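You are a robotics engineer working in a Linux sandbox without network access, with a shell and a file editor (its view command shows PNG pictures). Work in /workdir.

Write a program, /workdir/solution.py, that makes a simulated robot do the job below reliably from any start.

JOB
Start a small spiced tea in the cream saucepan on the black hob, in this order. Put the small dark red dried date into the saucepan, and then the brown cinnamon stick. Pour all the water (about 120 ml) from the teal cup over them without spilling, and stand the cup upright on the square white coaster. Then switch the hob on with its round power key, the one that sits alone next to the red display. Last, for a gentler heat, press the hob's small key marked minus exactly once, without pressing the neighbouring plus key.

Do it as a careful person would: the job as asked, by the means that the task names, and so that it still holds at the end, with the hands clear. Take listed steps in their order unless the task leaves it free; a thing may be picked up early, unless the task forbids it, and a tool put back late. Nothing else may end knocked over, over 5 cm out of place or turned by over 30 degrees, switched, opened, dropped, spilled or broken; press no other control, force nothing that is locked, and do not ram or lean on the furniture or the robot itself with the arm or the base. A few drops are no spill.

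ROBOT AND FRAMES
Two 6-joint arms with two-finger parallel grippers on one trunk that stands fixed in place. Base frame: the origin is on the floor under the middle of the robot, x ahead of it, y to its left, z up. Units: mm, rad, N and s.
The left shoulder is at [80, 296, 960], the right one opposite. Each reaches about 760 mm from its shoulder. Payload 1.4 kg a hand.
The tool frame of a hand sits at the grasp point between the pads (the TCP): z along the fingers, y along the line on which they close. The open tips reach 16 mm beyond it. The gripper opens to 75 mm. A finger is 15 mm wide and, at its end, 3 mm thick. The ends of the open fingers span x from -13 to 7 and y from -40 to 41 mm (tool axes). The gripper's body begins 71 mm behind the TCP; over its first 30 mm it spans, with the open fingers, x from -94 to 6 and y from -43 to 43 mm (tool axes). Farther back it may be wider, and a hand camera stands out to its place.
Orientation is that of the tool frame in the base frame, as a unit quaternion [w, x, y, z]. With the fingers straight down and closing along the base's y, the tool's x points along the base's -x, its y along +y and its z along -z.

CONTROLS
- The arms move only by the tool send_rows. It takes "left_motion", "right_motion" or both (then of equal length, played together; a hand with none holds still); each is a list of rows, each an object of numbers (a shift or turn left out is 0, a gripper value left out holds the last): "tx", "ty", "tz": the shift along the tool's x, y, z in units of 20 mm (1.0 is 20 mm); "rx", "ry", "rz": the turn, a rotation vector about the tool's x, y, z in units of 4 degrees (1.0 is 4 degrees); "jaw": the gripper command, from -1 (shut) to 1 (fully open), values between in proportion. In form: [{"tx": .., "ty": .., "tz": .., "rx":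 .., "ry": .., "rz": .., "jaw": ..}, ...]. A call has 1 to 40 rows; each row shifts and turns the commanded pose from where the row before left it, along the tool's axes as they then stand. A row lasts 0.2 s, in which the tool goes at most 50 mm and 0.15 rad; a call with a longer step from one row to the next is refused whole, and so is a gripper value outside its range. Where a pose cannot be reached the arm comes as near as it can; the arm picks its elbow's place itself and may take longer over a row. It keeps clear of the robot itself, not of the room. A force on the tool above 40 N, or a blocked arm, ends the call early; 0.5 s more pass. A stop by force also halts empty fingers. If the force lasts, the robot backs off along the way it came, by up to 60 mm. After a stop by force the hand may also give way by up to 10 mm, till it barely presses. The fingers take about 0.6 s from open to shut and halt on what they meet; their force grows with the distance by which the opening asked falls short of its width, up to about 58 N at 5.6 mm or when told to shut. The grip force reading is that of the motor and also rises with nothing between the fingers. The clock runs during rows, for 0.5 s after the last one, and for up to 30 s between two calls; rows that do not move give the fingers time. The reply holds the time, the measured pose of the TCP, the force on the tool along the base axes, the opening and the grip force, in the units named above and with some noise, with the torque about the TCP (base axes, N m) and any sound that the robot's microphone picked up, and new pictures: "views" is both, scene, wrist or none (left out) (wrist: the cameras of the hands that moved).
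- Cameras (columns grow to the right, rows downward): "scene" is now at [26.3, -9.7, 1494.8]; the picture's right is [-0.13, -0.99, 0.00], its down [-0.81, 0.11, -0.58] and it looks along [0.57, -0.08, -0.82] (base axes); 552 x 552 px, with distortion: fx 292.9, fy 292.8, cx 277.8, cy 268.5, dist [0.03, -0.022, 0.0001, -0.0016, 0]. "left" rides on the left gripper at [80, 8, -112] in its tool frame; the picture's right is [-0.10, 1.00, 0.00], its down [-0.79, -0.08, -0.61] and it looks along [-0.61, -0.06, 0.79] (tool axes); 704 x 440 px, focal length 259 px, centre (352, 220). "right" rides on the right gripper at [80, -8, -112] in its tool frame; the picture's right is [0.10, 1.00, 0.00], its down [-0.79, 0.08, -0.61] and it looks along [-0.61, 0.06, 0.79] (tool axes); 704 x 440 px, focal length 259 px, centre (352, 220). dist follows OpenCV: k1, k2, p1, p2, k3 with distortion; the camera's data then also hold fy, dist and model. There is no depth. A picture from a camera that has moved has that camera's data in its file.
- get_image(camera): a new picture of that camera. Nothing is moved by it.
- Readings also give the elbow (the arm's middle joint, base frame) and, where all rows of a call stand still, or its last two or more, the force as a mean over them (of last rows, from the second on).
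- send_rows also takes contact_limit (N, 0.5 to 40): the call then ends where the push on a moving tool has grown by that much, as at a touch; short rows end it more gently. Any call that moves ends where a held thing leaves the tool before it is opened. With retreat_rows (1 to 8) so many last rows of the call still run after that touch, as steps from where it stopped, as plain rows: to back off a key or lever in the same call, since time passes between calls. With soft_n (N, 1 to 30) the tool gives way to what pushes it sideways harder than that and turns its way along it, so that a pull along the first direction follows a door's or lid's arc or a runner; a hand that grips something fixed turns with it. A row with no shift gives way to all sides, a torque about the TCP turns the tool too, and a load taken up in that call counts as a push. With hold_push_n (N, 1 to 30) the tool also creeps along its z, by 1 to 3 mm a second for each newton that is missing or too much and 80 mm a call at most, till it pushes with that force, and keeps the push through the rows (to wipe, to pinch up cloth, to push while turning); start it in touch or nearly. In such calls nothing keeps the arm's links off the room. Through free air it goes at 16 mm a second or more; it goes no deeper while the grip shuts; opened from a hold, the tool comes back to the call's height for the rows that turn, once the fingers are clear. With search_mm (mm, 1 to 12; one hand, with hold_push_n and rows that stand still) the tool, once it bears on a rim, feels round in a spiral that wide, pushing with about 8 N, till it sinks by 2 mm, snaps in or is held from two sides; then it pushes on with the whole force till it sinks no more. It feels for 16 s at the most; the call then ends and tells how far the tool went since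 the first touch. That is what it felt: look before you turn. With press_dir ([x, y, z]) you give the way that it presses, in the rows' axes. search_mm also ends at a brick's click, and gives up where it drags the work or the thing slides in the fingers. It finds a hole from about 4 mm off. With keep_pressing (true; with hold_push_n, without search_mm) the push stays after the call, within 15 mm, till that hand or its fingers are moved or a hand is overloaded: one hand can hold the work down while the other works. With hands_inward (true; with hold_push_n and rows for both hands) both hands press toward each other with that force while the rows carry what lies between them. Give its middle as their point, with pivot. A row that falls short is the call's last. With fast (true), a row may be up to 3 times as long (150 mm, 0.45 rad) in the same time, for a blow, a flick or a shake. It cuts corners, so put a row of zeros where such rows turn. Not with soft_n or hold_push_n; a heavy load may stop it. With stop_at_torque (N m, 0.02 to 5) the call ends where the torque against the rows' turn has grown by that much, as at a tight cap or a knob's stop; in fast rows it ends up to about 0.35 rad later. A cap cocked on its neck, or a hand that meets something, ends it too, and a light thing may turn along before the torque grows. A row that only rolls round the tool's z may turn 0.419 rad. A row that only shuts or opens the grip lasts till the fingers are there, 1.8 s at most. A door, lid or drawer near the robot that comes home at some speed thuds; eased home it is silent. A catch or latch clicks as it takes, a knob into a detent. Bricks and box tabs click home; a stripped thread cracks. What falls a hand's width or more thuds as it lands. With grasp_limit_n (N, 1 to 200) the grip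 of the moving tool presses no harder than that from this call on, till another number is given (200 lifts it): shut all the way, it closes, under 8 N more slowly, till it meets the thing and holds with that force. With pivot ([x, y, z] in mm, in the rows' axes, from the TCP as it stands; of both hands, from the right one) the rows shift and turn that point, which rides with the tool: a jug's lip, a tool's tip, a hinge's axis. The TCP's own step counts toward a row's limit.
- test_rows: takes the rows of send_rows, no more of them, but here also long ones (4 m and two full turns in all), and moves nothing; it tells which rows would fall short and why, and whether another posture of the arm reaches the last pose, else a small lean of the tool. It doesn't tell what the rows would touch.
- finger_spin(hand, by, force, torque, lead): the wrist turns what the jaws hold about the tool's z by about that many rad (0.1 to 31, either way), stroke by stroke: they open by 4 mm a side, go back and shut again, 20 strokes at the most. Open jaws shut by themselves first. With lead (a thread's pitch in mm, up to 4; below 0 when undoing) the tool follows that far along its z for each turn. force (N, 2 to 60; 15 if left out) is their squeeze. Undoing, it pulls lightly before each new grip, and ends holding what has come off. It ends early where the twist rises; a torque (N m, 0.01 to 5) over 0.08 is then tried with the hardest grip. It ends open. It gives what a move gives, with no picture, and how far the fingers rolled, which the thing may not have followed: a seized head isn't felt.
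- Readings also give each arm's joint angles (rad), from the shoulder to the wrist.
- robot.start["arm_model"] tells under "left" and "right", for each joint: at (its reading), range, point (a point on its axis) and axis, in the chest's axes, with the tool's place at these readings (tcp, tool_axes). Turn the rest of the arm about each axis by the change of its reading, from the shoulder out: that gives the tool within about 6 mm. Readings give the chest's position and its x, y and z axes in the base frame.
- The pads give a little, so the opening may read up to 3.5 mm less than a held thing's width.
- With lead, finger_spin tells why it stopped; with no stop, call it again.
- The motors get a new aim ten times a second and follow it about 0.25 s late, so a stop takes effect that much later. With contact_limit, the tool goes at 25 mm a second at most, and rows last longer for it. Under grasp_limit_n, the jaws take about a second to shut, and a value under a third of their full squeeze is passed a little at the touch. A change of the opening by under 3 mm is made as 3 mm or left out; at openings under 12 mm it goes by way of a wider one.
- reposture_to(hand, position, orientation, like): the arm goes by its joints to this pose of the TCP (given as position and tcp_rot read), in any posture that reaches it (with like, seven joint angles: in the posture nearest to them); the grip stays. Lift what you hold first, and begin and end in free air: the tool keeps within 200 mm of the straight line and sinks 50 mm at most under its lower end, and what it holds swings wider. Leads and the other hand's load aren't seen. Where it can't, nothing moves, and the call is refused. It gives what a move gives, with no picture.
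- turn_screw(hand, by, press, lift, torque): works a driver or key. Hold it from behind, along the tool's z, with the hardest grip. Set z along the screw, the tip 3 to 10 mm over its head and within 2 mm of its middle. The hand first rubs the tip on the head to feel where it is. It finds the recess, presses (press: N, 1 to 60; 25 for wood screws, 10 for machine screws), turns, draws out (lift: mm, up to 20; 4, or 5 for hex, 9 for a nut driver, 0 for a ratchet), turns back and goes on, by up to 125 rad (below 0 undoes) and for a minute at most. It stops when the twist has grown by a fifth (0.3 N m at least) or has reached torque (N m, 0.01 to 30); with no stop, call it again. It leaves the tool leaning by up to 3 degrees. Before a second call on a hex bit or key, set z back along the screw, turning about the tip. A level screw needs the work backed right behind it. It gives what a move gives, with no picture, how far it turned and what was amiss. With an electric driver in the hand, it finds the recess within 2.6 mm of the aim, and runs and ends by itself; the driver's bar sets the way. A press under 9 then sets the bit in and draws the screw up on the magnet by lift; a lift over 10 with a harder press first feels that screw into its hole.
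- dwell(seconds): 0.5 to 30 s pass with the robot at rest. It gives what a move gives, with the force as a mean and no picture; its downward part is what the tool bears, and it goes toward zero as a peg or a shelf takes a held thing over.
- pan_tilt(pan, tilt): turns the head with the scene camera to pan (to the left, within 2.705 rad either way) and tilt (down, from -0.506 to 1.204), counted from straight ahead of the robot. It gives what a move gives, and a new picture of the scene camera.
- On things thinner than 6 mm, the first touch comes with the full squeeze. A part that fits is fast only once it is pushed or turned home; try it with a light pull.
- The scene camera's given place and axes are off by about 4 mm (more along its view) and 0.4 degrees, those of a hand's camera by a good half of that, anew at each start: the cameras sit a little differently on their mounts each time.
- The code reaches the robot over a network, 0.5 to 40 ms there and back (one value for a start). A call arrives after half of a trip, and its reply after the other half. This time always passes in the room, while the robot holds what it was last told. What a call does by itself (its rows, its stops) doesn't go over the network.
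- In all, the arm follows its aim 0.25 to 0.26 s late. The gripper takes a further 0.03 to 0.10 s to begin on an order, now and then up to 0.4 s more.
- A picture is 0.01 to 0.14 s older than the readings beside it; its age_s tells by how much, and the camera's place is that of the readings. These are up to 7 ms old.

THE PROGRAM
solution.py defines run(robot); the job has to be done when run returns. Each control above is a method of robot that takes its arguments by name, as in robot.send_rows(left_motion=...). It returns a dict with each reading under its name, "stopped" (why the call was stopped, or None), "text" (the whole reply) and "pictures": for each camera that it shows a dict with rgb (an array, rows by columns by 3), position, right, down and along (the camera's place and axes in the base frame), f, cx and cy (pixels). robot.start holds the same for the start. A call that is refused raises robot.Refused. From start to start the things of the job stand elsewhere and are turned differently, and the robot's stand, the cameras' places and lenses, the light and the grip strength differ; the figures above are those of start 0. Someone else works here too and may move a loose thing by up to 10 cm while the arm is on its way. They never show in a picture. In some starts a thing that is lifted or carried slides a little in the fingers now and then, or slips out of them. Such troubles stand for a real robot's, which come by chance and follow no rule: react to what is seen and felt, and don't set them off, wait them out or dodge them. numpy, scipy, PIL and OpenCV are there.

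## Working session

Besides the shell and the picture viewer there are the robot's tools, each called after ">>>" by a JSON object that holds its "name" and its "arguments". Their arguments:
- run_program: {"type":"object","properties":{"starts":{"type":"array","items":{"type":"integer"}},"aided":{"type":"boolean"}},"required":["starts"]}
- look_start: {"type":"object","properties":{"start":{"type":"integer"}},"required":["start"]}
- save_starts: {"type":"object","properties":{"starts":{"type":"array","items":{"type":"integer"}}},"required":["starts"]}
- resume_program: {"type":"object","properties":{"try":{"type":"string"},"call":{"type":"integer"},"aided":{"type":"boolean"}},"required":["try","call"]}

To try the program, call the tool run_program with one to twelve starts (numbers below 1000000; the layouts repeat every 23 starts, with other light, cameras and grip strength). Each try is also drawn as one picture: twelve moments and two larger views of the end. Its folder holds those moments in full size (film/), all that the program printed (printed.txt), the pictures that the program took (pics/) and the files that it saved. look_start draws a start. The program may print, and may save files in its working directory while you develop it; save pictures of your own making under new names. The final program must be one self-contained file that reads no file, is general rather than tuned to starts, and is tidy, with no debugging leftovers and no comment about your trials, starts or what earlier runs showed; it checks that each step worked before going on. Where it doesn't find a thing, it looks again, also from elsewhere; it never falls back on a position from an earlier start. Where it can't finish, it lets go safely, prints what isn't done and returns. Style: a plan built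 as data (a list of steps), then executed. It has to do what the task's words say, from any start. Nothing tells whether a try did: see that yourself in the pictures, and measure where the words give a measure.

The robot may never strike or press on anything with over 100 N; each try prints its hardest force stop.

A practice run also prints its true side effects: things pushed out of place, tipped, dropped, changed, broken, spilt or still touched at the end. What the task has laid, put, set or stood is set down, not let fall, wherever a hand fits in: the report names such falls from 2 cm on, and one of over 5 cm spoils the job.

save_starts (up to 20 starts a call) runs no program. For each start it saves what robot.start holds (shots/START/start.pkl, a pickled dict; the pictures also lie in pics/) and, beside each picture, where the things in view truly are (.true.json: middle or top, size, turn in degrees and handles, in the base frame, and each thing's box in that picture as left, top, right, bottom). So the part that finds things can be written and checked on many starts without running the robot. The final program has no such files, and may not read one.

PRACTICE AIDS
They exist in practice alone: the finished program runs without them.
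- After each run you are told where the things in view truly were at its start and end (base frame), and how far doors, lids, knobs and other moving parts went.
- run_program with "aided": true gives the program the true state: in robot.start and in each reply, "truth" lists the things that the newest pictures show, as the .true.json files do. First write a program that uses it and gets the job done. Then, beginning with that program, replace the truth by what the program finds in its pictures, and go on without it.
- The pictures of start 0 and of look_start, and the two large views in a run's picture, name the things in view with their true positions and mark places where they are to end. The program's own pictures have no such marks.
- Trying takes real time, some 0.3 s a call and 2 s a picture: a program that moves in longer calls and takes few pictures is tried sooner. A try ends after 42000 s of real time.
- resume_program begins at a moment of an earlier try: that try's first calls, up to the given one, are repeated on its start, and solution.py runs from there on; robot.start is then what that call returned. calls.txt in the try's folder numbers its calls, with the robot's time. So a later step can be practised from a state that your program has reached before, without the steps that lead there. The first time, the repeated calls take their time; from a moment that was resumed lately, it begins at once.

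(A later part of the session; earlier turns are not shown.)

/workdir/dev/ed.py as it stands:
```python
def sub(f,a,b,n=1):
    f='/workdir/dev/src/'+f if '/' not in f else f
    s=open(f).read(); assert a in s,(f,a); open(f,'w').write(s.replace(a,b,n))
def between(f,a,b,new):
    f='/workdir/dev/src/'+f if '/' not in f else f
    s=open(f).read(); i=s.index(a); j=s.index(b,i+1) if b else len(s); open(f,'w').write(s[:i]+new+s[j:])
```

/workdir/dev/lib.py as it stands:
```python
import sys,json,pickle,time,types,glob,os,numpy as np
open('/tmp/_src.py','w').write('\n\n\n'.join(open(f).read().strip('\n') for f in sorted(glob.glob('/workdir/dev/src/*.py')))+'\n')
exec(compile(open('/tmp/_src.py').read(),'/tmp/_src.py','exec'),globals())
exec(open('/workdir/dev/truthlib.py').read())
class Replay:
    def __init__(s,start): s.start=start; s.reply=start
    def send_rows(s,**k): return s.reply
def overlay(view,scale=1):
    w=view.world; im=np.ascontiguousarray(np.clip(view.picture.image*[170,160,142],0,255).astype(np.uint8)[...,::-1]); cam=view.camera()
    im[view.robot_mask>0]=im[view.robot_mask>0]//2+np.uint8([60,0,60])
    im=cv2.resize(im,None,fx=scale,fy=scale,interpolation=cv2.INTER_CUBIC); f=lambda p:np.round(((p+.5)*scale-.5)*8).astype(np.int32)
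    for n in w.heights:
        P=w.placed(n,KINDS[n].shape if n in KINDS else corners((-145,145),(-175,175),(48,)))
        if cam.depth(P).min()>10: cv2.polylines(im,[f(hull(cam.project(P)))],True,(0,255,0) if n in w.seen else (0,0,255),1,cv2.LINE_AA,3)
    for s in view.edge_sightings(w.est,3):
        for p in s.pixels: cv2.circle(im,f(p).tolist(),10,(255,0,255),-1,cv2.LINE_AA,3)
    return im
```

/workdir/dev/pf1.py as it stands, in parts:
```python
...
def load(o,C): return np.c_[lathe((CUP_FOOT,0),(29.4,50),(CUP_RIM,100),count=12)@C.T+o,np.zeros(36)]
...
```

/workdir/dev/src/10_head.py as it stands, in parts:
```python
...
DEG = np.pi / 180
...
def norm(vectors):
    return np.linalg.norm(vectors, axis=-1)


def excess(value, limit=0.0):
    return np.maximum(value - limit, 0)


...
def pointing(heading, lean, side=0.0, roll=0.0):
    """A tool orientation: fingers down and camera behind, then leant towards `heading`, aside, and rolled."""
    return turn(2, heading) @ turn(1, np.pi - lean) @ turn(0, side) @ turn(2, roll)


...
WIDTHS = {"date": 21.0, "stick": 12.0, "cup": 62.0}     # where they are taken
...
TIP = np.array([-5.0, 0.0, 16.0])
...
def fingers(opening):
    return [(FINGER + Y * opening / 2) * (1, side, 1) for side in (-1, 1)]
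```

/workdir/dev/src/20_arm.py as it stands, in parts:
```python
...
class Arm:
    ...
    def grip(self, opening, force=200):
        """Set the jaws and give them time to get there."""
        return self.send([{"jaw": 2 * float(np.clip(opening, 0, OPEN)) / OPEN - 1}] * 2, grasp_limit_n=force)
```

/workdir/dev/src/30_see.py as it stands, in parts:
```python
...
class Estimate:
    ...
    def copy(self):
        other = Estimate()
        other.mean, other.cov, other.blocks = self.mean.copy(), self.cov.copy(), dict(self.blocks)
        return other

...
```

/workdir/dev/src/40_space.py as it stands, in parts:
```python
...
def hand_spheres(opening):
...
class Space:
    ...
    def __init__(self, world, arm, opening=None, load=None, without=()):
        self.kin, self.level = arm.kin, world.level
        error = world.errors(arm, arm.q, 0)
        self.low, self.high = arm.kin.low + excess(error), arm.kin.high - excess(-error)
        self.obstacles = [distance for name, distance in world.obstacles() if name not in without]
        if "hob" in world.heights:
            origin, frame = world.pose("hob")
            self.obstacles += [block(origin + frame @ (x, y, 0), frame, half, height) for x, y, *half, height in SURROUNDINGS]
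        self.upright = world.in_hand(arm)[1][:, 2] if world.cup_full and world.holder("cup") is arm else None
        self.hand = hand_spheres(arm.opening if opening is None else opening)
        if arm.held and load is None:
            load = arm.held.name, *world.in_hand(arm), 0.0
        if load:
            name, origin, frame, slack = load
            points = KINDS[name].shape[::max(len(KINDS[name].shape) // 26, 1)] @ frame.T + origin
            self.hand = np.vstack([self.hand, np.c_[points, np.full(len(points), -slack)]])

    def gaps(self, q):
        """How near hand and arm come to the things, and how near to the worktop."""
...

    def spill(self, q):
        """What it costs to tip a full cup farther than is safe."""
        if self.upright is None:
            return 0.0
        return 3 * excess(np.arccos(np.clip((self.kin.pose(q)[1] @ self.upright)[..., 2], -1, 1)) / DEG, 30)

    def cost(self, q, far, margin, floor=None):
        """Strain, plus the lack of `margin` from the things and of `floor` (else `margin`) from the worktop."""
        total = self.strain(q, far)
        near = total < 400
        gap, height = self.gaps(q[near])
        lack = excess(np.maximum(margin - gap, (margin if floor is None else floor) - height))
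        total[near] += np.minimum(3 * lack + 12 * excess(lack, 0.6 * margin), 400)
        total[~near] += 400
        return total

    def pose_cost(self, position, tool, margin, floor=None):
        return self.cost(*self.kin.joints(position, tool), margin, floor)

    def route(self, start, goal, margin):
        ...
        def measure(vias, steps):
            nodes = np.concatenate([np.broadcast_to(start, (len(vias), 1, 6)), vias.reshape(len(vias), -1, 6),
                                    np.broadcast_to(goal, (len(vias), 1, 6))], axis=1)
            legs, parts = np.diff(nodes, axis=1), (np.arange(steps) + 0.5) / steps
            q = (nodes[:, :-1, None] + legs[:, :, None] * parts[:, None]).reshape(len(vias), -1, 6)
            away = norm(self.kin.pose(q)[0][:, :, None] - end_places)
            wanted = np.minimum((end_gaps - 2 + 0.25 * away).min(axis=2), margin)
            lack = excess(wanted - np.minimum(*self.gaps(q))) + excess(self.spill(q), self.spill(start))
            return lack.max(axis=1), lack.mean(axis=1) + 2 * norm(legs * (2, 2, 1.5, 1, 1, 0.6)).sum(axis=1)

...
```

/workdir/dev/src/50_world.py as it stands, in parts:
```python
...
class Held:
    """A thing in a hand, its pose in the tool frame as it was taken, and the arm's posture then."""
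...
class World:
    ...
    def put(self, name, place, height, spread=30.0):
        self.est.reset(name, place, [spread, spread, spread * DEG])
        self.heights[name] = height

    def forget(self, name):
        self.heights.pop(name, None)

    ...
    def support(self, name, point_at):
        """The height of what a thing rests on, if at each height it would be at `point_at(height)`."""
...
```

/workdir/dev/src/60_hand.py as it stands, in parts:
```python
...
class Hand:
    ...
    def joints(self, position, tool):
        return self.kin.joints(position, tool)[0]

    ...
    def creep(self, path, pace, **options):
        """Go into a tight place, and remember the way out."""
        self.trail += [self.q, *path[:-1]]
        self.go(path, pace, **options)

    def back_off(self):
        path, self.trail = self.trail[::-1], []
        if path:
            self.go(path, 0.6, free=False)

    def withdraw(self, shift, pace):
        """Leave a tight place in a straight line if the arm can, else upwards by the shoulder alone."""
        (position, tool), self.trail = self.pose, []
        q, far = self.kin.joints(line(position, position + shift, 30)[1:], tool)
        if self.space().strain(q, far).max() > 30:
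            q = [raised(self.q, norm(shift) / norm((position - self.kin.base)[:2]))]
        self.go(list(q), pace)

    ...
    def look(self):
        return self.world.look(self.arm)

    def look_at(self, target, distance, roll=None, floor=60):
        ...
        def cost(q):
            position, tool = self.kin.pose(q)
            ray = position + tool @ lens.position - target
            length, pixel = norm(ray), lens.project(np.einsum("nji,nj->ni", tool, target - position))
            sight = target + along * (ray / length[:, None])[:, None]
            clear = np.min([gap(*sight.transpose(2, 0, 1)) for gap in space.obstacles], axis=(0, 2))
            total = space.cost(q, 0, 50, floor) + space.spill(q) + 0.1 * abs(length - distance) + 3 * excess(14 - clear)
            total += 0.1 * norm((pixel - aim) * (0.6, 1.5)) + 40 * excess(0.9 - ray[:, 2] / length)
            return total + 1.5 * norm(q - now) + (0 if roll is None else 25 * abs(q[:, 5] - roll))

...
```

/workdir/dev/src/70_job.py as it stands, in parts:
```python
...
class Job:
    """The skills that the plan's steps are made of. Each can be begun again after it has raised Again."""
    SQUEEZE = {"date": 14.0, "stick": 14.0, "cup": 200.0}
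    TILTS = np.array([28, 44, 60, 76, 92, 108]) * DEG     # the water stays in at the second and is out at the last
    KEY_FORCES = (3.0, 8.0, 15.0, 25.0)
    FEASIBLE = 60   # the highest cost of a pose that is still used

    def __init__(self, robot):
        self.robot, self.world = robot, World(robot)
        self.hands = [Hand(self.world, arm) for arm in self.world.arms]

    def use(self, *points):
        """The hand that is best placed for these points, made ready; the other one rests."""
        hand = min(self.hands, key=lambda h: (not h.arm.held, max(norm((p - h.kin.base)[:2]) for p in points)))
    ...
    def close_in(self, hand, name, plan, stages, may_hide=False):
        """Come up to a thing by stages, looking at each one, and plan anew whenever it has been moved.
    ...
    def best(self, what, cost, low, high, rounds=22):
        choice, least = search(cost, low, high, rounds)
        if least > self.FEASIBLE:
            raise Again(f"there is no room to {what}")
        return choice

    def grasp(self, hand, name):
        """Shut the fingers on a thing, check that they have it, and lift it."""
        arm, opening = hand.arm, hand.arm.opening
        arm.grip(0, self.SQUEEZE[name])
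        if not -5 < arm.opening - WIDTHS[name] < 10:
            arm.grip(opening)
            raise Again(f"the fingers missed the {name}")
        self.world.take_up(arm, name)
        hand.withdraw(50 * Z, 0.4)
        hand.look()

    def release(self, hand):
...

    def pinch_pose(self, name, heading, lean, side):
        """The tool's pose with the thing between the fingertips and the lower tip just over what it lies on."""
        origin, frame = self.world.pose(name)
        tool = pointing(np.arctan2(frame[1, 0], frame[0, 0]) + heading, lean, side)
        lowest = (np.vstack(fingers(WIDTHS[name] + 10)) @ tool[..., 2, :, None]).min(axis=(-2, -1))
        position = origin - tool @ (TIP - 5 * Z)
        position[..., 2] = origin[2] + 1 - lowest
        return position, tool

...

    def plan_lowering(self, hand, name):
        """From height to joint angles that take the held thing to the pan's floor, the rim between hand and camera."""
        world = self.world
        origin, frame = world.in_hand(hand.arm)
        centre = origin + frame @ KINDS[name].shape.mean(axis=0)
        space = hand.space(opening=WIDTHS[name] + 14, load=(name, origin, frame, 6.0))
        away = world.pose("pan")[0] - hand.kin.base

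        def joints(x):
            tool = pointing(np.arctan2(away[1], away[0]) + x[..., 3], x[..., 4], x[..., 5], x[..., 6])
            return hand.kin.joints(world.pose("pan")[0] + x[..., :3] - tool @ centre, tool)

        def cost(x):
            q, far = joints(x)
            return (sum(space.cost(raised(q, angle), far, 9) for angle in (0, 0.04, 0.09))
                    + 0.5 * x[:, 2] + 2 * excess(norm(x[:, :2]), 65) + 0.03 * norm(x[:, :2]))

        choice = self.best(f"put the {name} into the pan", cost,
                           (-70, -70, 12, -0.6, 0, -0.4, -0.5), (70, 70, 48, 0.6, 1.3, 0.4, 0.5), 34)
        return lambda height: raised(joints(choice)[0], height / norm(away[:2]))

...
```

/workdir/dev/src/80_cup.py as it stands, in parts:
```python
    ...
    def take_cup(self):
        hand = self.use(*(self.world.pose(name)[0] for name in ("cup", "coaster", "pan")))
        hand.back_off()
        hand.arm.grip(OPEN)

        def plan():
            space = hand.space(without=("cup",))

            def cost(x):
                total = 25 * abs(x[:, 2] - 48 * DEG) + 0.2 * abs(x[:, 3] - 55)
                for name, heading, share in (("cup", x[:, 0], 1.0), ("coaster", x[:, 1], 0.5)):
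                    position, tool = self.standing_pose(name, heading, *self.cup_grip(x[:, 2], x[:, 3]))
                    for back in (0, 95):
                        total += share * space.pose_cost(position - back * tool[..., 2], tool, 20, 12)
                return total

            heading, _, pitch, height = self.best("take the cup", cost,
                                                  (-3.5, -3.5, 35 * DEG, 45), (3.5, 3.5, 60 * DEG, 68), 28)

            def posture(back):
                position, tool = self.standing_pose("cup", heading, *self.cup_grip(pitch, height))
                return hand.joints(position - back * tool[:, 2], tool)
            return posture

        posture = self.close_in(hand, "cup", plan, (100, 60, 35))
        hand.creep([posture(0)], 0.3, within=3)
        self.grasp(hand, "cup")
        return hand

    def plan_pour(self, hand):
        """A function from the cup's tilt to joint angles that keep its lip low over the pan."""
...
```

View /workdir/view/m.jpg

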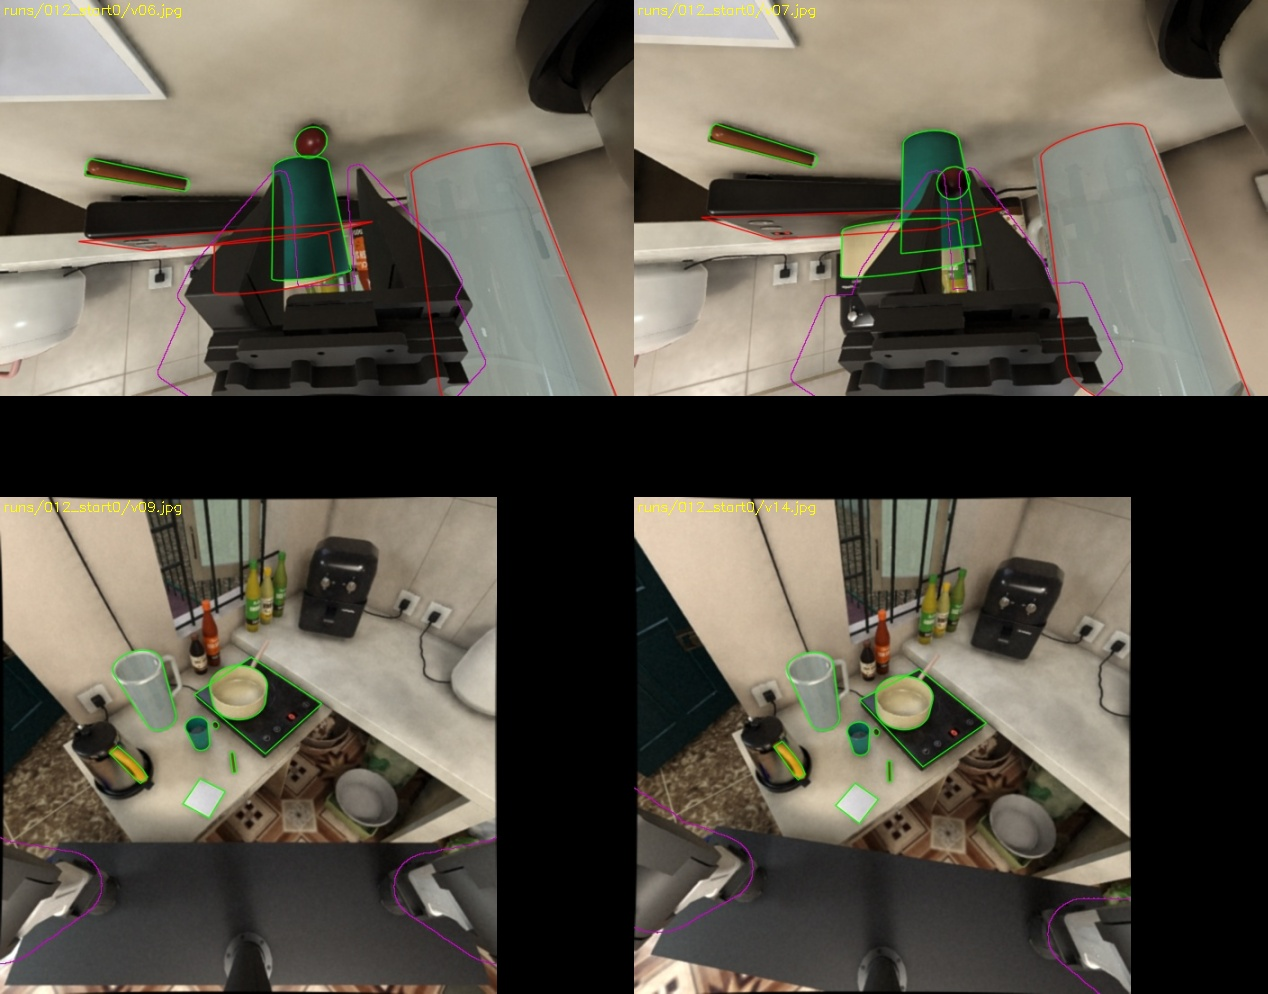

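```bash
cd /workdir/dev && cat >> lib.py <<'P'

def snaps(run):
    f=open(f'/workdir/runs/{run}/looks.pkl','rb'); out=[]
    while True:
        try: out.append(pickle.load(f))
        except EOFError: return out
def restore(run,n,S=None):
    """job as it was just before look n (1-based); robot replays that look"""
    s=(S or snaps(run))[n-1]; rob=Replay(pickle.load(open(f'/workdir/runs/{run}/start.pkl','rb'))); job=Job(rob); w=job.world
    w.est.mean,w.est.cov,w.est.blocks=(s['est'][0].copy(),s['est'][1].copy(),dict(s['est'][2])); w.heights=dict(s['heights'])
    for a,d in zip(w.arms,s['arms']):
        a.q,a.way,a.seen_at=d['q'],d['way'],d['seen_at']; a.goal=a.aim=a.q; a.held=d['held'] and Held(**d['held']); a.opening=s['reply'][a.name+'_gripper_width']
    r=dict(s['reply']); r['pictures']={k:dict(p,rgb=cv2.imdecode(p['rgb'],1)) for k,p in r['pictures'].items()}; rob.reply=r
    job.arm=next((a for a in w.arms if a.name==s['arm']),None); job.truth={t['name']:t for t in r.get('truth',[])}
    return job
P
python3 - <<'P'
from ed import *
between('70_job.py','    def pinch_pose(','    def plan_lowering','''    def plan_pinch(self, hand, name):
        """A function from the distance still to go to joint angles that bring the fingertips down round a thing."""
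        world, long = self.world, name == "stick"
        space = hand.space(opening=self.OPENINGS[name], without=(name, "hob") if world.heights[name] > 10 else (name,))

        def pose(x, distance):
            heading, lean, side, along, across, slant = np.moveaxis(x[..., None], -2, 0)
            origin, frame = world.pose(name)
            tool = pointing(np.arctan2(frame[1, 0], frame[0, 0]) + heading[..., 0], lean[..., 0], side[..., 0])
            position = origin + along * frame[:, 0] + across * tool[..., 1] - tool @ TIP
            position[..., 2] = origin[2] + 1 - (np.vstack(fingers(WIDTHS[name])) @ tool[..., 2, :, None]).min(axis=(-2, -1))
            position[..., :2] += (4 * tool[..., 2])[..., :2]
            return position + distance * ((1 - slant) * Z - slant * tool[..., 2]), tool

        def cost(x):
            heading, lean, side, along, across, slant = x.T
            room = np.max([space.pose_cost(*pose(x, distance), 14, -10) for distance in (0, 25, 55)], axis=0)
            return (0.5 * (room + space.pose_cost(*pose(x, 90), 20)) + abs(np.sin(heading)) * (60 if long else 20)
                    + 4 * abs(lean - 0.3) + 25 * abs(side) + 0.3 * abs(along) + abs(across) + slant)

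        far = 24 if long else 0
        choice = self.best(f"take the {name}", cost, (-1.6, -0.9, -0.45, -far, -7, 0), (4.7, 0.9, 0.45, far, 7, 1), 30)
        return lambda distance: hand.joints(*pose(choice, distance))

    def pick(self, name):
        hand = self.use(self.world.pose(name)[0], self.world.pose("pan")[0])
        hand.back_off()
        hand.arm.grip(self.OPENINGS[name])
        posture = self.close_in(hand, name, lambda: self.plan_pinch(hand, name), (90, 30))
        hand.creep([posture(11)], 0.4, within=2)
        hand.creep([posture(0)], 0.3, free=False)
        self.grasp(hand, name)
        hand.back_off()
        hand.look()
        return hand

''')
sub('70_job.py','''        hand.withdraw(50 * Z, 0.4)
        hand.look()
''','')
sub('70_job.py','check that they have it, and lift it.','and check that they have it.')
sub('70_job.py','on a thing, and check','on a thing and check')
sub('70_job.py','    TILTS =','    OPENINGS = {"date": 44.0, "stick": 34.0}\n    TILTS =')
sub('70_job.py','FEASIBLE = 60 ','FEASIBLE = 90 ')
sub('80_cup.py','''        self.grasp(hand, "cup")
''','''        self.grasp(hand, "cup")
        hand.withdraw(50 * Z, 0.4)
        hand.look()
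''')
between('40_space.py','    def spill(self','    def cost(self, q, far,','''    def risk(self, q):
        """What it costs to tip a full cup farther than is safe, or to carry anything else over it."""
        position, tool = self.kin.pose(q)
        if self.upright is not None:
            return 3 * excess(np.arccos(np.clip((tool @ self.upright)[..., 2], -1, 1)) / DEG, 30)
        return 0.0 if self.below is None else 0.2 * excess(85 - norm(position[..., :2] - self.below))

''')
sub('40_space.py','self.spill(','self.risk(',3)
sub('60_hand.py','space.spill(','space.risk(')
sub('40_space.py','''        self.hand = hand_spheres(''','''        self.below = world.est["cup"][:2] if arm.held and arm.held.name != "cup" and "cup" in world.heights else None
        self.hand = hand_spheres(''')
P
cat > pf3.py <<'P'
from lib import *
job=restore('012_start0',10); w=job.world; hand=job.hands[0]; o,F=w.pose('hob'); job.FEASIBLE=1e9
import lib
last={}
s0=lib.search
def s1(*a): r=s0(*a); last['r']=r; return r
lib.search=s1
def trial(name,x,y,yaw,tag=''):
    p=o+F@[x,y,0]; w.put(name,np.r_[p[:2],w.est['hob'][2]+np.radians(yaw)],w.support(name,lambda h:p)); t=time.time()
    post=job.plan_pinch(hand,name); sp=hand.space(opening=job.OPENINGS[name],without=(name,'hob') if w.heights[name]>10 else (name,))
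    g=[float(sp.gaps(post(d))[0]) for d in (0,25,55,90)]
    print(name,x,y,yaw,tag,'cost %.0f'%last['r'][1],last['r'][0].round(2),np.round(g),'%.1fs'%(time.time()-t))
np.set_printoptions(suppress=True)
print('cup',((w.pose('cup')[0]-o)@F).round())
for a in [(-165,40,0),(-156,-60,90),(-156,-60,0),(-156,-120,45),(-110,-50,30),(-50,-67,0),(-200,-10,0),(-245,-18,0)]: trial('date',*a)
w.forget('date')
for a in [(-152,-100,90),(-165,-80,60),(-181,-80,0),(-105,-50,-35),(-50,-62,0)]: trial('stick',*a)
w.forget('cup'); 
for a in [(-152,40,90),(-181,40,0)]: trial('stick',*a,'nocup')
w.forget('stick')
for a in [(-165,40,0),(-156,40,90),(-156,100,90)]: trial('date',*a,'nocup')
P
python3 pf3.py
```

```text
cup [-246.   21.    0.]
date -165 40 0  cost 117 [-0.01  0.44  0.    0.   -0.25  0.44] [-7. -3. -1. 14.] 0.8s
date -156 -60 90  cost 56 [ 4.7   0.9  -0.02  0.    0.    0.  ] [ 3.  3. 11. 25.] 0.8s
date -156 -60 0  cost 36 [0.   0.9  0.   0.   0.01 0.09] [ 3.  5.  9. 27.] 0.8s
date -156 -120 45  cost 50 [-0.78  0.9   0.    0.    0.03  0.01] [ 3.  3. 14. 43.] 0.8s
date -110 -50 30  cost 24 [ 0.46  0.9  -0.    0.    0.    0.  ] [ 6.  6.  6. 21.] 0.7s
date -50 -67 0  cost 57 [ 0.09  0.86 -0.18  0.    2.49  0.  ] [ 1.  1.  1. 21.] 0.7s
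date -200 -10 0  cost 36 [-1.1  -0.15 -0.44  0.   -0.11  0.99] [11. 13. 18. 20.] 0.8s
date -245 -18 0  cost 29 [-1.55 -0.22  0.    0.    0.    1.  ] [10. 13. 16. 20.] 0.8s
stick -152 -100 90  cost 119 [0.   0.32 0.27 0.08 6.96 0.79] [-7. -1. 11. 44.] 0.7s
stick -165 -80 60  cost 18 [  0.     0.9    0.21 -23.93   2.89   0.  ] [14. 14. 21. 49.] 0.7s
stick -181 -80 0  cost 2 [ 0.    0.56  0.   -0.8  -0.05  0.19] [15. 24. 30. 45.] 0.7s
stick -105 -50 -35  cost 62 [ 0.01  0.36 -0.21 -3.08  0.21  0.  ] [ 0.  0.  3. 20.] 0.6s
stick -50 -62 0  cost 65 [-0.    0.62 -0.41  1.43 -0.43  0.  ] [ 0.  0.  2. 24.] 0.6s
stick -152 40 90 nocup cost 128 [ -0.     0.9    0.27 -22.22   7.     0.71] [-7. -2.  4. 23.] 0.6s
stick -181 40 0 nocup cost 2 [-0.    0.78 -0.    0.    0.01  0.02] [18. 20. 23. 26.] 0.7s
date -165 40 0 nocup cost 6 [ 0.    0.9   0.    0.   -0.02  0.13] [12. 14. 18. 21.] 0.7s
date -156 40 90 nocup cost 56 [-1.57  0.9  -0.    0.   -0.06  0.29] [ 3.  9. 16. 24.] 0.6s
date -156 100 90 nocup cost 70 [-1.6   0.9  -0.12  0.   -0.06  0.3 ] [ 1.  7. 16. 20.] 0.6s
```

```bash
cd /workdir; ls; ls dev dev/src; wc -l dev/src/*.py; cat dev/build.sh; ls runs | tail -5
```

```text
dev
pics
runs
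shots
solution.py
start0
view
dev:
base.py
build.sh
camerr.py
col.py
e1.py
e2.py
e3.py
ed.py
errm.py
fake.py
feas.py
fit1.py
fk1.py
fr2.py
fr3.py
fric.py
hooks.py
lg.sh
lib.py
mont.py
pf1.py
pf2.py
pf3.py
pnp0.py
poses.pkl
src
t1.py
t2.py
t3.py
t4.py
t5.py
t6.py
t7.py
t8.py
tab.py
truthlib.py
v2.py
v3.py
v4.py
v5.py
vis0.py
x_cup.py
x_e1.py
x_fric.py

dev/src:
10_head.py
20_arm.py
30_see.py
40_space.py
50_world.py
60_hand.py
70_job.py
80_cup.py
90_run.py
  144 dev/src/10_head.py
  142 dev/src/20_arm.py
  265 dev/src/30_see.py
  144 dev/src/40_space.py
  385 dev/src/50_world.py
  134 dev/src/60_hand.py
  219 dev/src/70_job.py
  159 dev/src/80_cup.py
   43 dev/src/90_run.py
 1635 total
#!/bin/sh
# build.sh [dev [extra.py]]
cd /workdir
python3 - "$@" <<'P'
import sys,glob
s='\n\n\n'.join(open(f).read().strip('\n') for f in sorted(glob.glob('dev/src/*.py')))+'\n'
s=s.replace('\n\n\n    # ----','\n\n    # ----')
if len(sys.argv)>1:
    s+=open('dev/truthlib.py').read()+open('dev/hooks.py').read()+''.join(open(f).read() for f in sys.argv[2:])
open('solution.py','w').write(s)
P
python3 -c "import ast;ast.parse(open('solution.py').read())" && wc -l solution.py
009_start10
009_start3
010_start10
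011_start10
012_start0
```

```bash
cd /workdir; cat dev/src/10_head.py dev/src/20_arm.py
```

```text
"""Start a spiced tea: date and cinnamon into the pan, water over them, cup on its coaster, hob on, minus once.

The arms' readings are some degrees off, so every picture refines one estimate that holds both the places of
the things and the errors of the joints and cameras. Poses and routes are searched against that estimate.
Units are mm, rad and N, in the base frame unless a name says otherwise.
"""
from contextlib import suppress
from dataclasses import dataclass

import cv2
import numpy as np
from scipy.linalg import block_diag
from scipy.ndimage import gaussian_filter, gaussian_filter1d, map_coordinates
from scipy.spatial.transform import Rotation

DEG = np.pi / 180
X, Y, Z = np.eye(3)
RANDOM = np.random.default_rng(0)


class Failed(Exception):
    """A step cannot be done."""


    """Something went amiss that another attempt may put right."""


# ---------------------------------------------------------------- geometry

def turn(axis, angle):
    """Rotation matrices about the coordinate axis number `axis`."""
    angle = np.asarray(angle, float)
    i, j = (axis + 1) % 3, (axis + 2) % 3
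    out = np.zeros(angle.shape + (3, 3))
    out[..., axis, axis] = 1
    out[..., i, i] = out[..., j, j] = np.cos(angle)
    out[..., j, i] = np.sin(angle)
    out[..., i, j] = -out[..., j, i]
    return out


def rotation(vector):
    return cv2.Rodrigues(np.array(vector, float))[0]


def rotation_vector(matrix):
    return Rotation.from_matrix(matrix).as_rotvec()


def norm(vectors):
    return np.linalg.norm(vectors, axis=-1)


def excess(value, limit=0.0):
    return np.maximum(value - limit, 0)


def circle(radius, z, count=40):
    angle = np.arange(count) * 2 * np.pi / count
    return np.c_[radius * np.cos(angle), radius * np.sin(angle), np.full(count, float(z))]


def lathe(*profile, count=40):
    """Points on a body of revolution, from (radius, height) pairs."""
    return np.concatenate([circle(radius, z, count) for radius, z in profile])


def corners(xs, ys, zs):
    return np.array([[x, y, z] for x in xs for y in ys for z in zs], float)


def line(start, end, spacing):
    start, end = np.array(start, float), np.array(end, float)
    return np.linspace(start, end, int(np.ceil(norm(end - start) / spacing)) + 1)


def pointing(heading, lean, side=0.0, roll=0.0):
    """A tool orientation: fingers down and camera behind, then leant towards `heading`, aside, and rolled."""
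    return turn(2, heading) @ turn(1, np.pi - lean) @ turn(0, side) @ turn(2, roll)


# ---------------------------------------------------------------- the things and the hand

HOB_HALF, HOB_HEIGHT = np.array([145.0, 175.0]), 48.0
KEYS = {key: np.array([x, -140.0, 50.0]) for key, x in (("minus", -100), ("plus", -50), ("power", 100))}
KEY_RADIUS = 10.5
DISPLAY = np.array([25.0, -140.0, 49.0])
PAN_RADIUS, PAN_HEIGHT, PAN_FLOOR = 95.0, 76.5, 4.0
CUP_FOOT, CUP_RIM, CUP_HEIGHT = 27.0, 35.0, 100.0
COASTER_HALF, COASTER_HEIGHT = 45.0, 4.0
KETTLE_HANDLE = np.array([[62, 0, 190], [95, 0, 170], [112, 0, 135], [104, 0, 82]], float)


@dataclass(frozen=True)
class Kind:
    """What a thing looks like. Shapes stand on z = 0 and are long along x."""
    shape: np.ndarray       # points whose convex hull is its outline
    colour: object          # score of white-balanced r, g, b: high on the thing
    level: float            # that score's threshold
    sure: float = 0.75      # the overlap of patch and outline at which it counts as found
    rough: float = 0.8      # how far the real outline may be from the shape
    fringe: float = 0.0     # the pixels by which its colour ends short of its outline
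    period: float = 0.0     # the turn after which it looks the same again; 0 if it is round
    black: tuple = ()       # points beside the outline that have to look black


KINDS = {
    "pan": Kind(lathe((92.8, 10.4), (PAN_RADIUS, PAN_HEIGHT), count=60),
                lambda r, g, b: np.minimum(r, g) - b - excess(r - g, 0.08), 0.11),
    "cup": Kind(lathe((CUP_FOOT, 0), (CUP_RIM, CUP_HEIGHT)),
                lambda r, g, b: np.minimum(g, b) - r - excess(r, 0.55), 0.17, sure=0.7, fringe=-0.5),
    "coaster": Kind(corners((-COASTER_HALF, COASTER_HALF), (-COASTER_HALF, COASTER_HALF), (COASTER_HEIGHT,)),
                    lambda r, g, b: np.minimum(b - r + 0.25 * (b - 1.3), b - 1), 0.13, period=np.pi / 2),
    "date": Kind(lathe(*[(np.cos(a), 1 + np.sin(a)) for a in np.linspace(-1.4, 1.4, 9)], count=20) * (14.5, 10.5, 9),
                 lambda r, g, b: (r - g - 2 * excess(g - b) - excess(r, 1.0)) / (0.3 + g), 0.2,
                 sure=0.5, rough=0.5, fringe=0.9, period=np.pi),
    "stick": Kind(lathe((6, -35), (6, 35), count=12)[:, ::-1] + 6 * Z,
                  lambda r, g, b: np.minimum(r - g, 2.2 * (g - b)), 0.13, sure=0.5, rough=0.6, period=np.pi),
    "jug": Kind(lathe((54, 0), (68, 240)),
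                lambda r, g, b: np.minimum(g, b) - r - excess(0.45 - r) - excess(b, 1.25), 0.07, sure=0.7, rough=4.0),
    "kettle": Kind(np.concatenate([KETTLE_HANDLE + offset for offset in corners((-7, 7), (-12, 12), (0,))]),
                   lambda r, g, b: np.minimum(g - b, 3 * (r - g)), 0.38,
                   sure=0.6, rough=4.0, period=2 * np.pi, black=tuple(circle(25, 210, 8))),
}
JOB_THINGS = ("hob", "pan", "date", "stick", "cup", "coaster")
WIDTHS = {"date": 21.0, "stick": 12.0, "cup": 62.0}     # where they are taken
WEIGHTS = {"date": 0.05, "stick": 0.05, "cup": 0.9, "water": 1.1}
GLOW = Kind(np.zeros((0, 3)), lambda r, g, b: np.minimum(r - g, r - 0.3), 0.25)

# Kept out of, as (x, y, half length, half width, height) from the hob: wall, bottles, side counter, the pan's handle.
SURROUNDINGS = ((0, 600, 900, 265, 2000), (100, 320, 170, 60, 280), (575, -300, 400, 700, 65), (150, 110, 95, 60, 140))
PLATFORM = (160.0, 425.0, 895.0)   # the robot's own: half length, half width, height
OPEN = 75.0
TIP = np.array([-5.0, 0.0, 16.0])
FINGER = np.array([[3, 0, 16], [3, 3, 16], [-13, 0, 16], [-13, 3, 16], [8, 0, -66], [8, 23, -56], [8, 23, -66],
                   [-95, 0, -54], [-95, 23, -56], [-95, 23, -66]], float)
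RAILS = corners((-94, 6), (-43, 43), (-66, -88))


def fingers(opening):
    return [(FINGER + Y * opening / 2) * (1, side, 1) for side in (-1, 1)]


# ---------------------------------------------------------------- arms

class Kinematics:
    """Closed-form kinematics of one arm, with the lengths taken from the robot's own arm model."""
    SQUARE = np.array([0, 0, np.pi / 2, 0, np.pi / 2, 0])
    TOOL = turn(1, np.pi / 2)
    LEAST_ELBOW = 0.44

    def __init__(self, model, chest):
        self.live = [i for i, (low, high) in enumerate(model["range"]) if high > low]
        at, limits, axes = (np.array(model[key], float)[self.live] for key in ("at", "range", "axis"))
        points = np.vstack([np.array(model["point"])[self.live], model["tcp"]]) + chest
        for i in range(6):
            step = rotation(axes[i] / norm(axes[i]) * (self.SQUARE[i] - at[i]))
            points[i + 1:] = (points[i + 1:] - points[i]) @ step.T + points[i]
            axes[i + 1:] = axes[i + 1:] @ step.T
        self.sign = np.sign(axes.sum(axis=1))
        self.low, self.high = limits.T + [[0.03], [-0.03]]
        self.low[2] = self.LEAST_ELBOW
        self.base = points[0] * (1, 1, 0)
        flat = (points - self.base) * (1, 0, 1)
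        centre = np.array([flat[4, 0], 0, flat[5, 2]])
        self.shoulder, self.upper, self.fore = flat[1], flat[2] - flat[1], flat[3] - flat[2]
        self.link, self.hand = centre[0] - flat[3, 0], flat[6] - centre

    def chain(self, q):
        """The points (shoulder, elbow, wrist, wrist centre, TCP) and the frames of wrist link and tool."""
        a = (np.asarray(q) - self.SQUARE) * self.sign
        frame = turn(2, a[..., 0])
        points = [self.base + frame @ self.shoulder]
        for i, length in ((1, self.upper), (2, self.fore), (3, self.link * X)):
            frame = frame @ turn(1, a[..., i])
            points.append(points[-1] + frame @ length)
        hand = frame @ turn(2, a[..., 4]) @ turn(0, a[..., 5])
        return points + [points[-1] + hand @ self.hand], frame, hand @ self.TOOL

    def pose(self, q):
        points, _, tool = self.chain(q)
        return points[-1], tool

    def joints(self, position, tool):
        """Joint angles for tool poses, and by how much each pose is out of reach."""
        hand = tool @ self.TOOL.T
        centre = position - hand @ self.hand - self.base
        swing = np.arctan2(centre[..., 1], centre[..., 0])
        m = turn(2, -swing) @ hand
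        pitch = np.arctan2(-m[..., 2, 0], m[..., 0, 0])
        out = norm(centre[..., :2]) - self.link * np.cos(pitch) - self.shoulder[0]
        up = centre[..., 2] + self.link * np.sin(pitch) - self.shoulder[2]
        upper, fore, span = norm(self.upper), norm(self.fore), np.hypot(out, up)
        bend = np.arccos(np.clip((span ** 2 - upper ** 2 - fore ** 2) / (2 * upper * fore), -1, 1))
        shoulder = np.arctan2(out, up) - np.arctan2(fore * np.sin(bend), upper + fore * np.cos(bend))
        elbow = bend - np.arctan2(self.fore[0], self.fore[2])
        a = np.stack([swing, shoulder, elbow, pitch - shoulder - elbow, np.arcsin(np.clip(m[..., 1, 0], -1, 1)),
                      np.arctan2(-m[..., 1, 2], m[..., 1, 1])], axis=-1)
        return a * self.sign + self.SQUARE, excess(span, upper + fore)

    def slopes(self, q):
        """How the TCP shifts (mm per rad) and turns (100 for one to one) with each joint."""
        position, tool = self.pose(q + 1e-4 * np.eye(7, 6, -1))
        return np.c_[position[1:] - position[0], 100 * rotation_vector(tool[1:] @ tool[0].T)].T / 1e-4


STILL = {"tx": 0.0}


class Arm:
    """Drives one arm along paths of motor angles and makes up for the friction and sag of its soft joints."""
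    FRICTION = np.array([0.2, 0.0, 0.3, 0.36, 0.35, 0.28]) * DEG
    LEVER_FRICTION = np.array([0, 1.45e-3, 0, 0, 0, 0]) * DEG               # per mm of reach
    SOFTNESS = np.array([0.8, 0.75, 0.7, 3.8, 3.5, 3.5]) * 1e-3 * DEG       # per N mm
    BACKLASH = 0.25 * DEG
    ROW_SHIFT, ROW_TURN, MOST_ROWS = 36.0, 0.125, 39

    def __init__(self, robot, name):
        self.robot, self.name = robot, name
        self.kin = Kinematics(robot.start["arm_model"][name], np.array(robot.start["chest position"]))
        self.q = np.array(robot.start[name + "_joint angles"])[self.kin.live]
        self.goal = self.aim = self.q   # where the joints were last meant to go, and the command for that
        self.seen_at = self.q           # the angles at the last picture
        self.way = np.zeros(6)          # to which side each joint last moved, -1 to 1
        self.pull = np.zeros(6)         # to which side each joint was last driven, -1 to 1
        self.trim = np.zeros(3)         # by how much the TCP has lately ended short of its goals
        self.weight = 0.0               # what the hand is to bear; below zero it presses down
        self.held = None
        self.take(robot.start)
        (position, tool), lens = self.kin.pose(self.q), Picture(robot.start["pictures"][name]).stated
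        self.lens = Camera(tool.T @ (lens.position - position), tool.T @ lens.axes, lens.focal, lens.centre)

    def take(self, reply):
        q = np.array(reply[self.name + "_joint angles"])[self.kin.live]
        self.way = np.clip(self.way + (q - self.q) / self.BACKLASH, -1, 1)
        self.q, self.opening, self.reply = q, reply[self.name + "_gripper_width"], reply

    def send(self, rows, **options):
        """Play rows. Returns why the arm stopped early, if it did; its command is then where it stands."""
        self.take(self.robot.send_rows(**{self.name + "_motion": rows}, **options))
        stopped = self.reply["stopped"] or ("out of reach" in self.reply["text"] and "out of reach")
        if stopped:
            self.goal, self.aim, self.pull = self.q, self.q, np.zeros(6)
        return stopped

    def rows(self, path, pace):
        """The rows that take the joints on through the waypoints."""
        aims = [self.aim]
        for goal in path:
            slopes = self.kin.slopes(goal)
            goal = goal + np.linalg.solve(slopes.T @ slopes + 100 * np.eye(6), slopes[:3].T @ self.trim)
            position, tool = self.kin.pose(np.linspace(self.goal, goal, 9))
            turns = rotation_vector(tool[:-1].transpose(0, 2, 1) @ tool[1:])
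            count = 8 * max(norm(np.diff(position, axis=0)).max() / self.ROW_SHIFT, norm(turns).max() / self.ROW_TURN)
            for step in np.linspace(self.goal, goal, int(count / pace) + 2)[1:]:
                self.pull = np.clip(self.pull + (step - self.goal) / (0.15 * DEG), -1, 1)
                levers = self.kin.slopes(step)[2]
                lead = (self.FRICTION + self.LEVER_FRICTION * abs(levers)) * self.pull
                self.goal = step
                self.aim = np.clip(step + lead + self.weight * self.SOFTNESS * levers,
                                   self.kin.low - 0.02, self.kin.high + 0.02)
                aims.append(self.aim)
        position, tool = self.kin.pose(np.array(aims))
        back = tool[:-1].transpose(0, 2, 1)
        shifts = (back @ np.diff(position, axis=0)[..., None])[..., 0] / 20
        rows = []
        for row in np.c_[shifts, rotation_vector(back @ tool[1:]) / (4 * DEG)]:
            parts = int(max(norm(row[:3]) / 2.45, norm(row[3:]) / 2.1)) + 1
            rows += [dict(zip(("tx", "ty", "tz", "rx", "ry", "rz"), (row / parts).tolist()))] * parts
        return rows

    def follow(self, path, pace, free):
        """Go through waypoints of motor angles, the last one in `free` air or not. Returns why the arm stopped."""
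        rows = self.rows(path, pace)
        for first in range(0, len(rows), self.MOST_ROWS):
            if stopped := self.send(rows[first:first + self.MOST_ROWS] + [STILL]):
                return stopped
        miss = self.kin.pose(path[-1])[0] - self.kin.pose(self.q)[0]
        if free and norm(miss) < 16:
            self.trim = np.clip(self.trim + 0.6 * miss, -8, 8)
        return None

    def grip(self, opening, force=200):
        """Set the jaws and give them time to get there."""
        return self.send([{"jaw": 2 * float(np.clip(opening, 0, OPEN)) / OPEN - 1}] * 2, grasp_limit_n=force)
```

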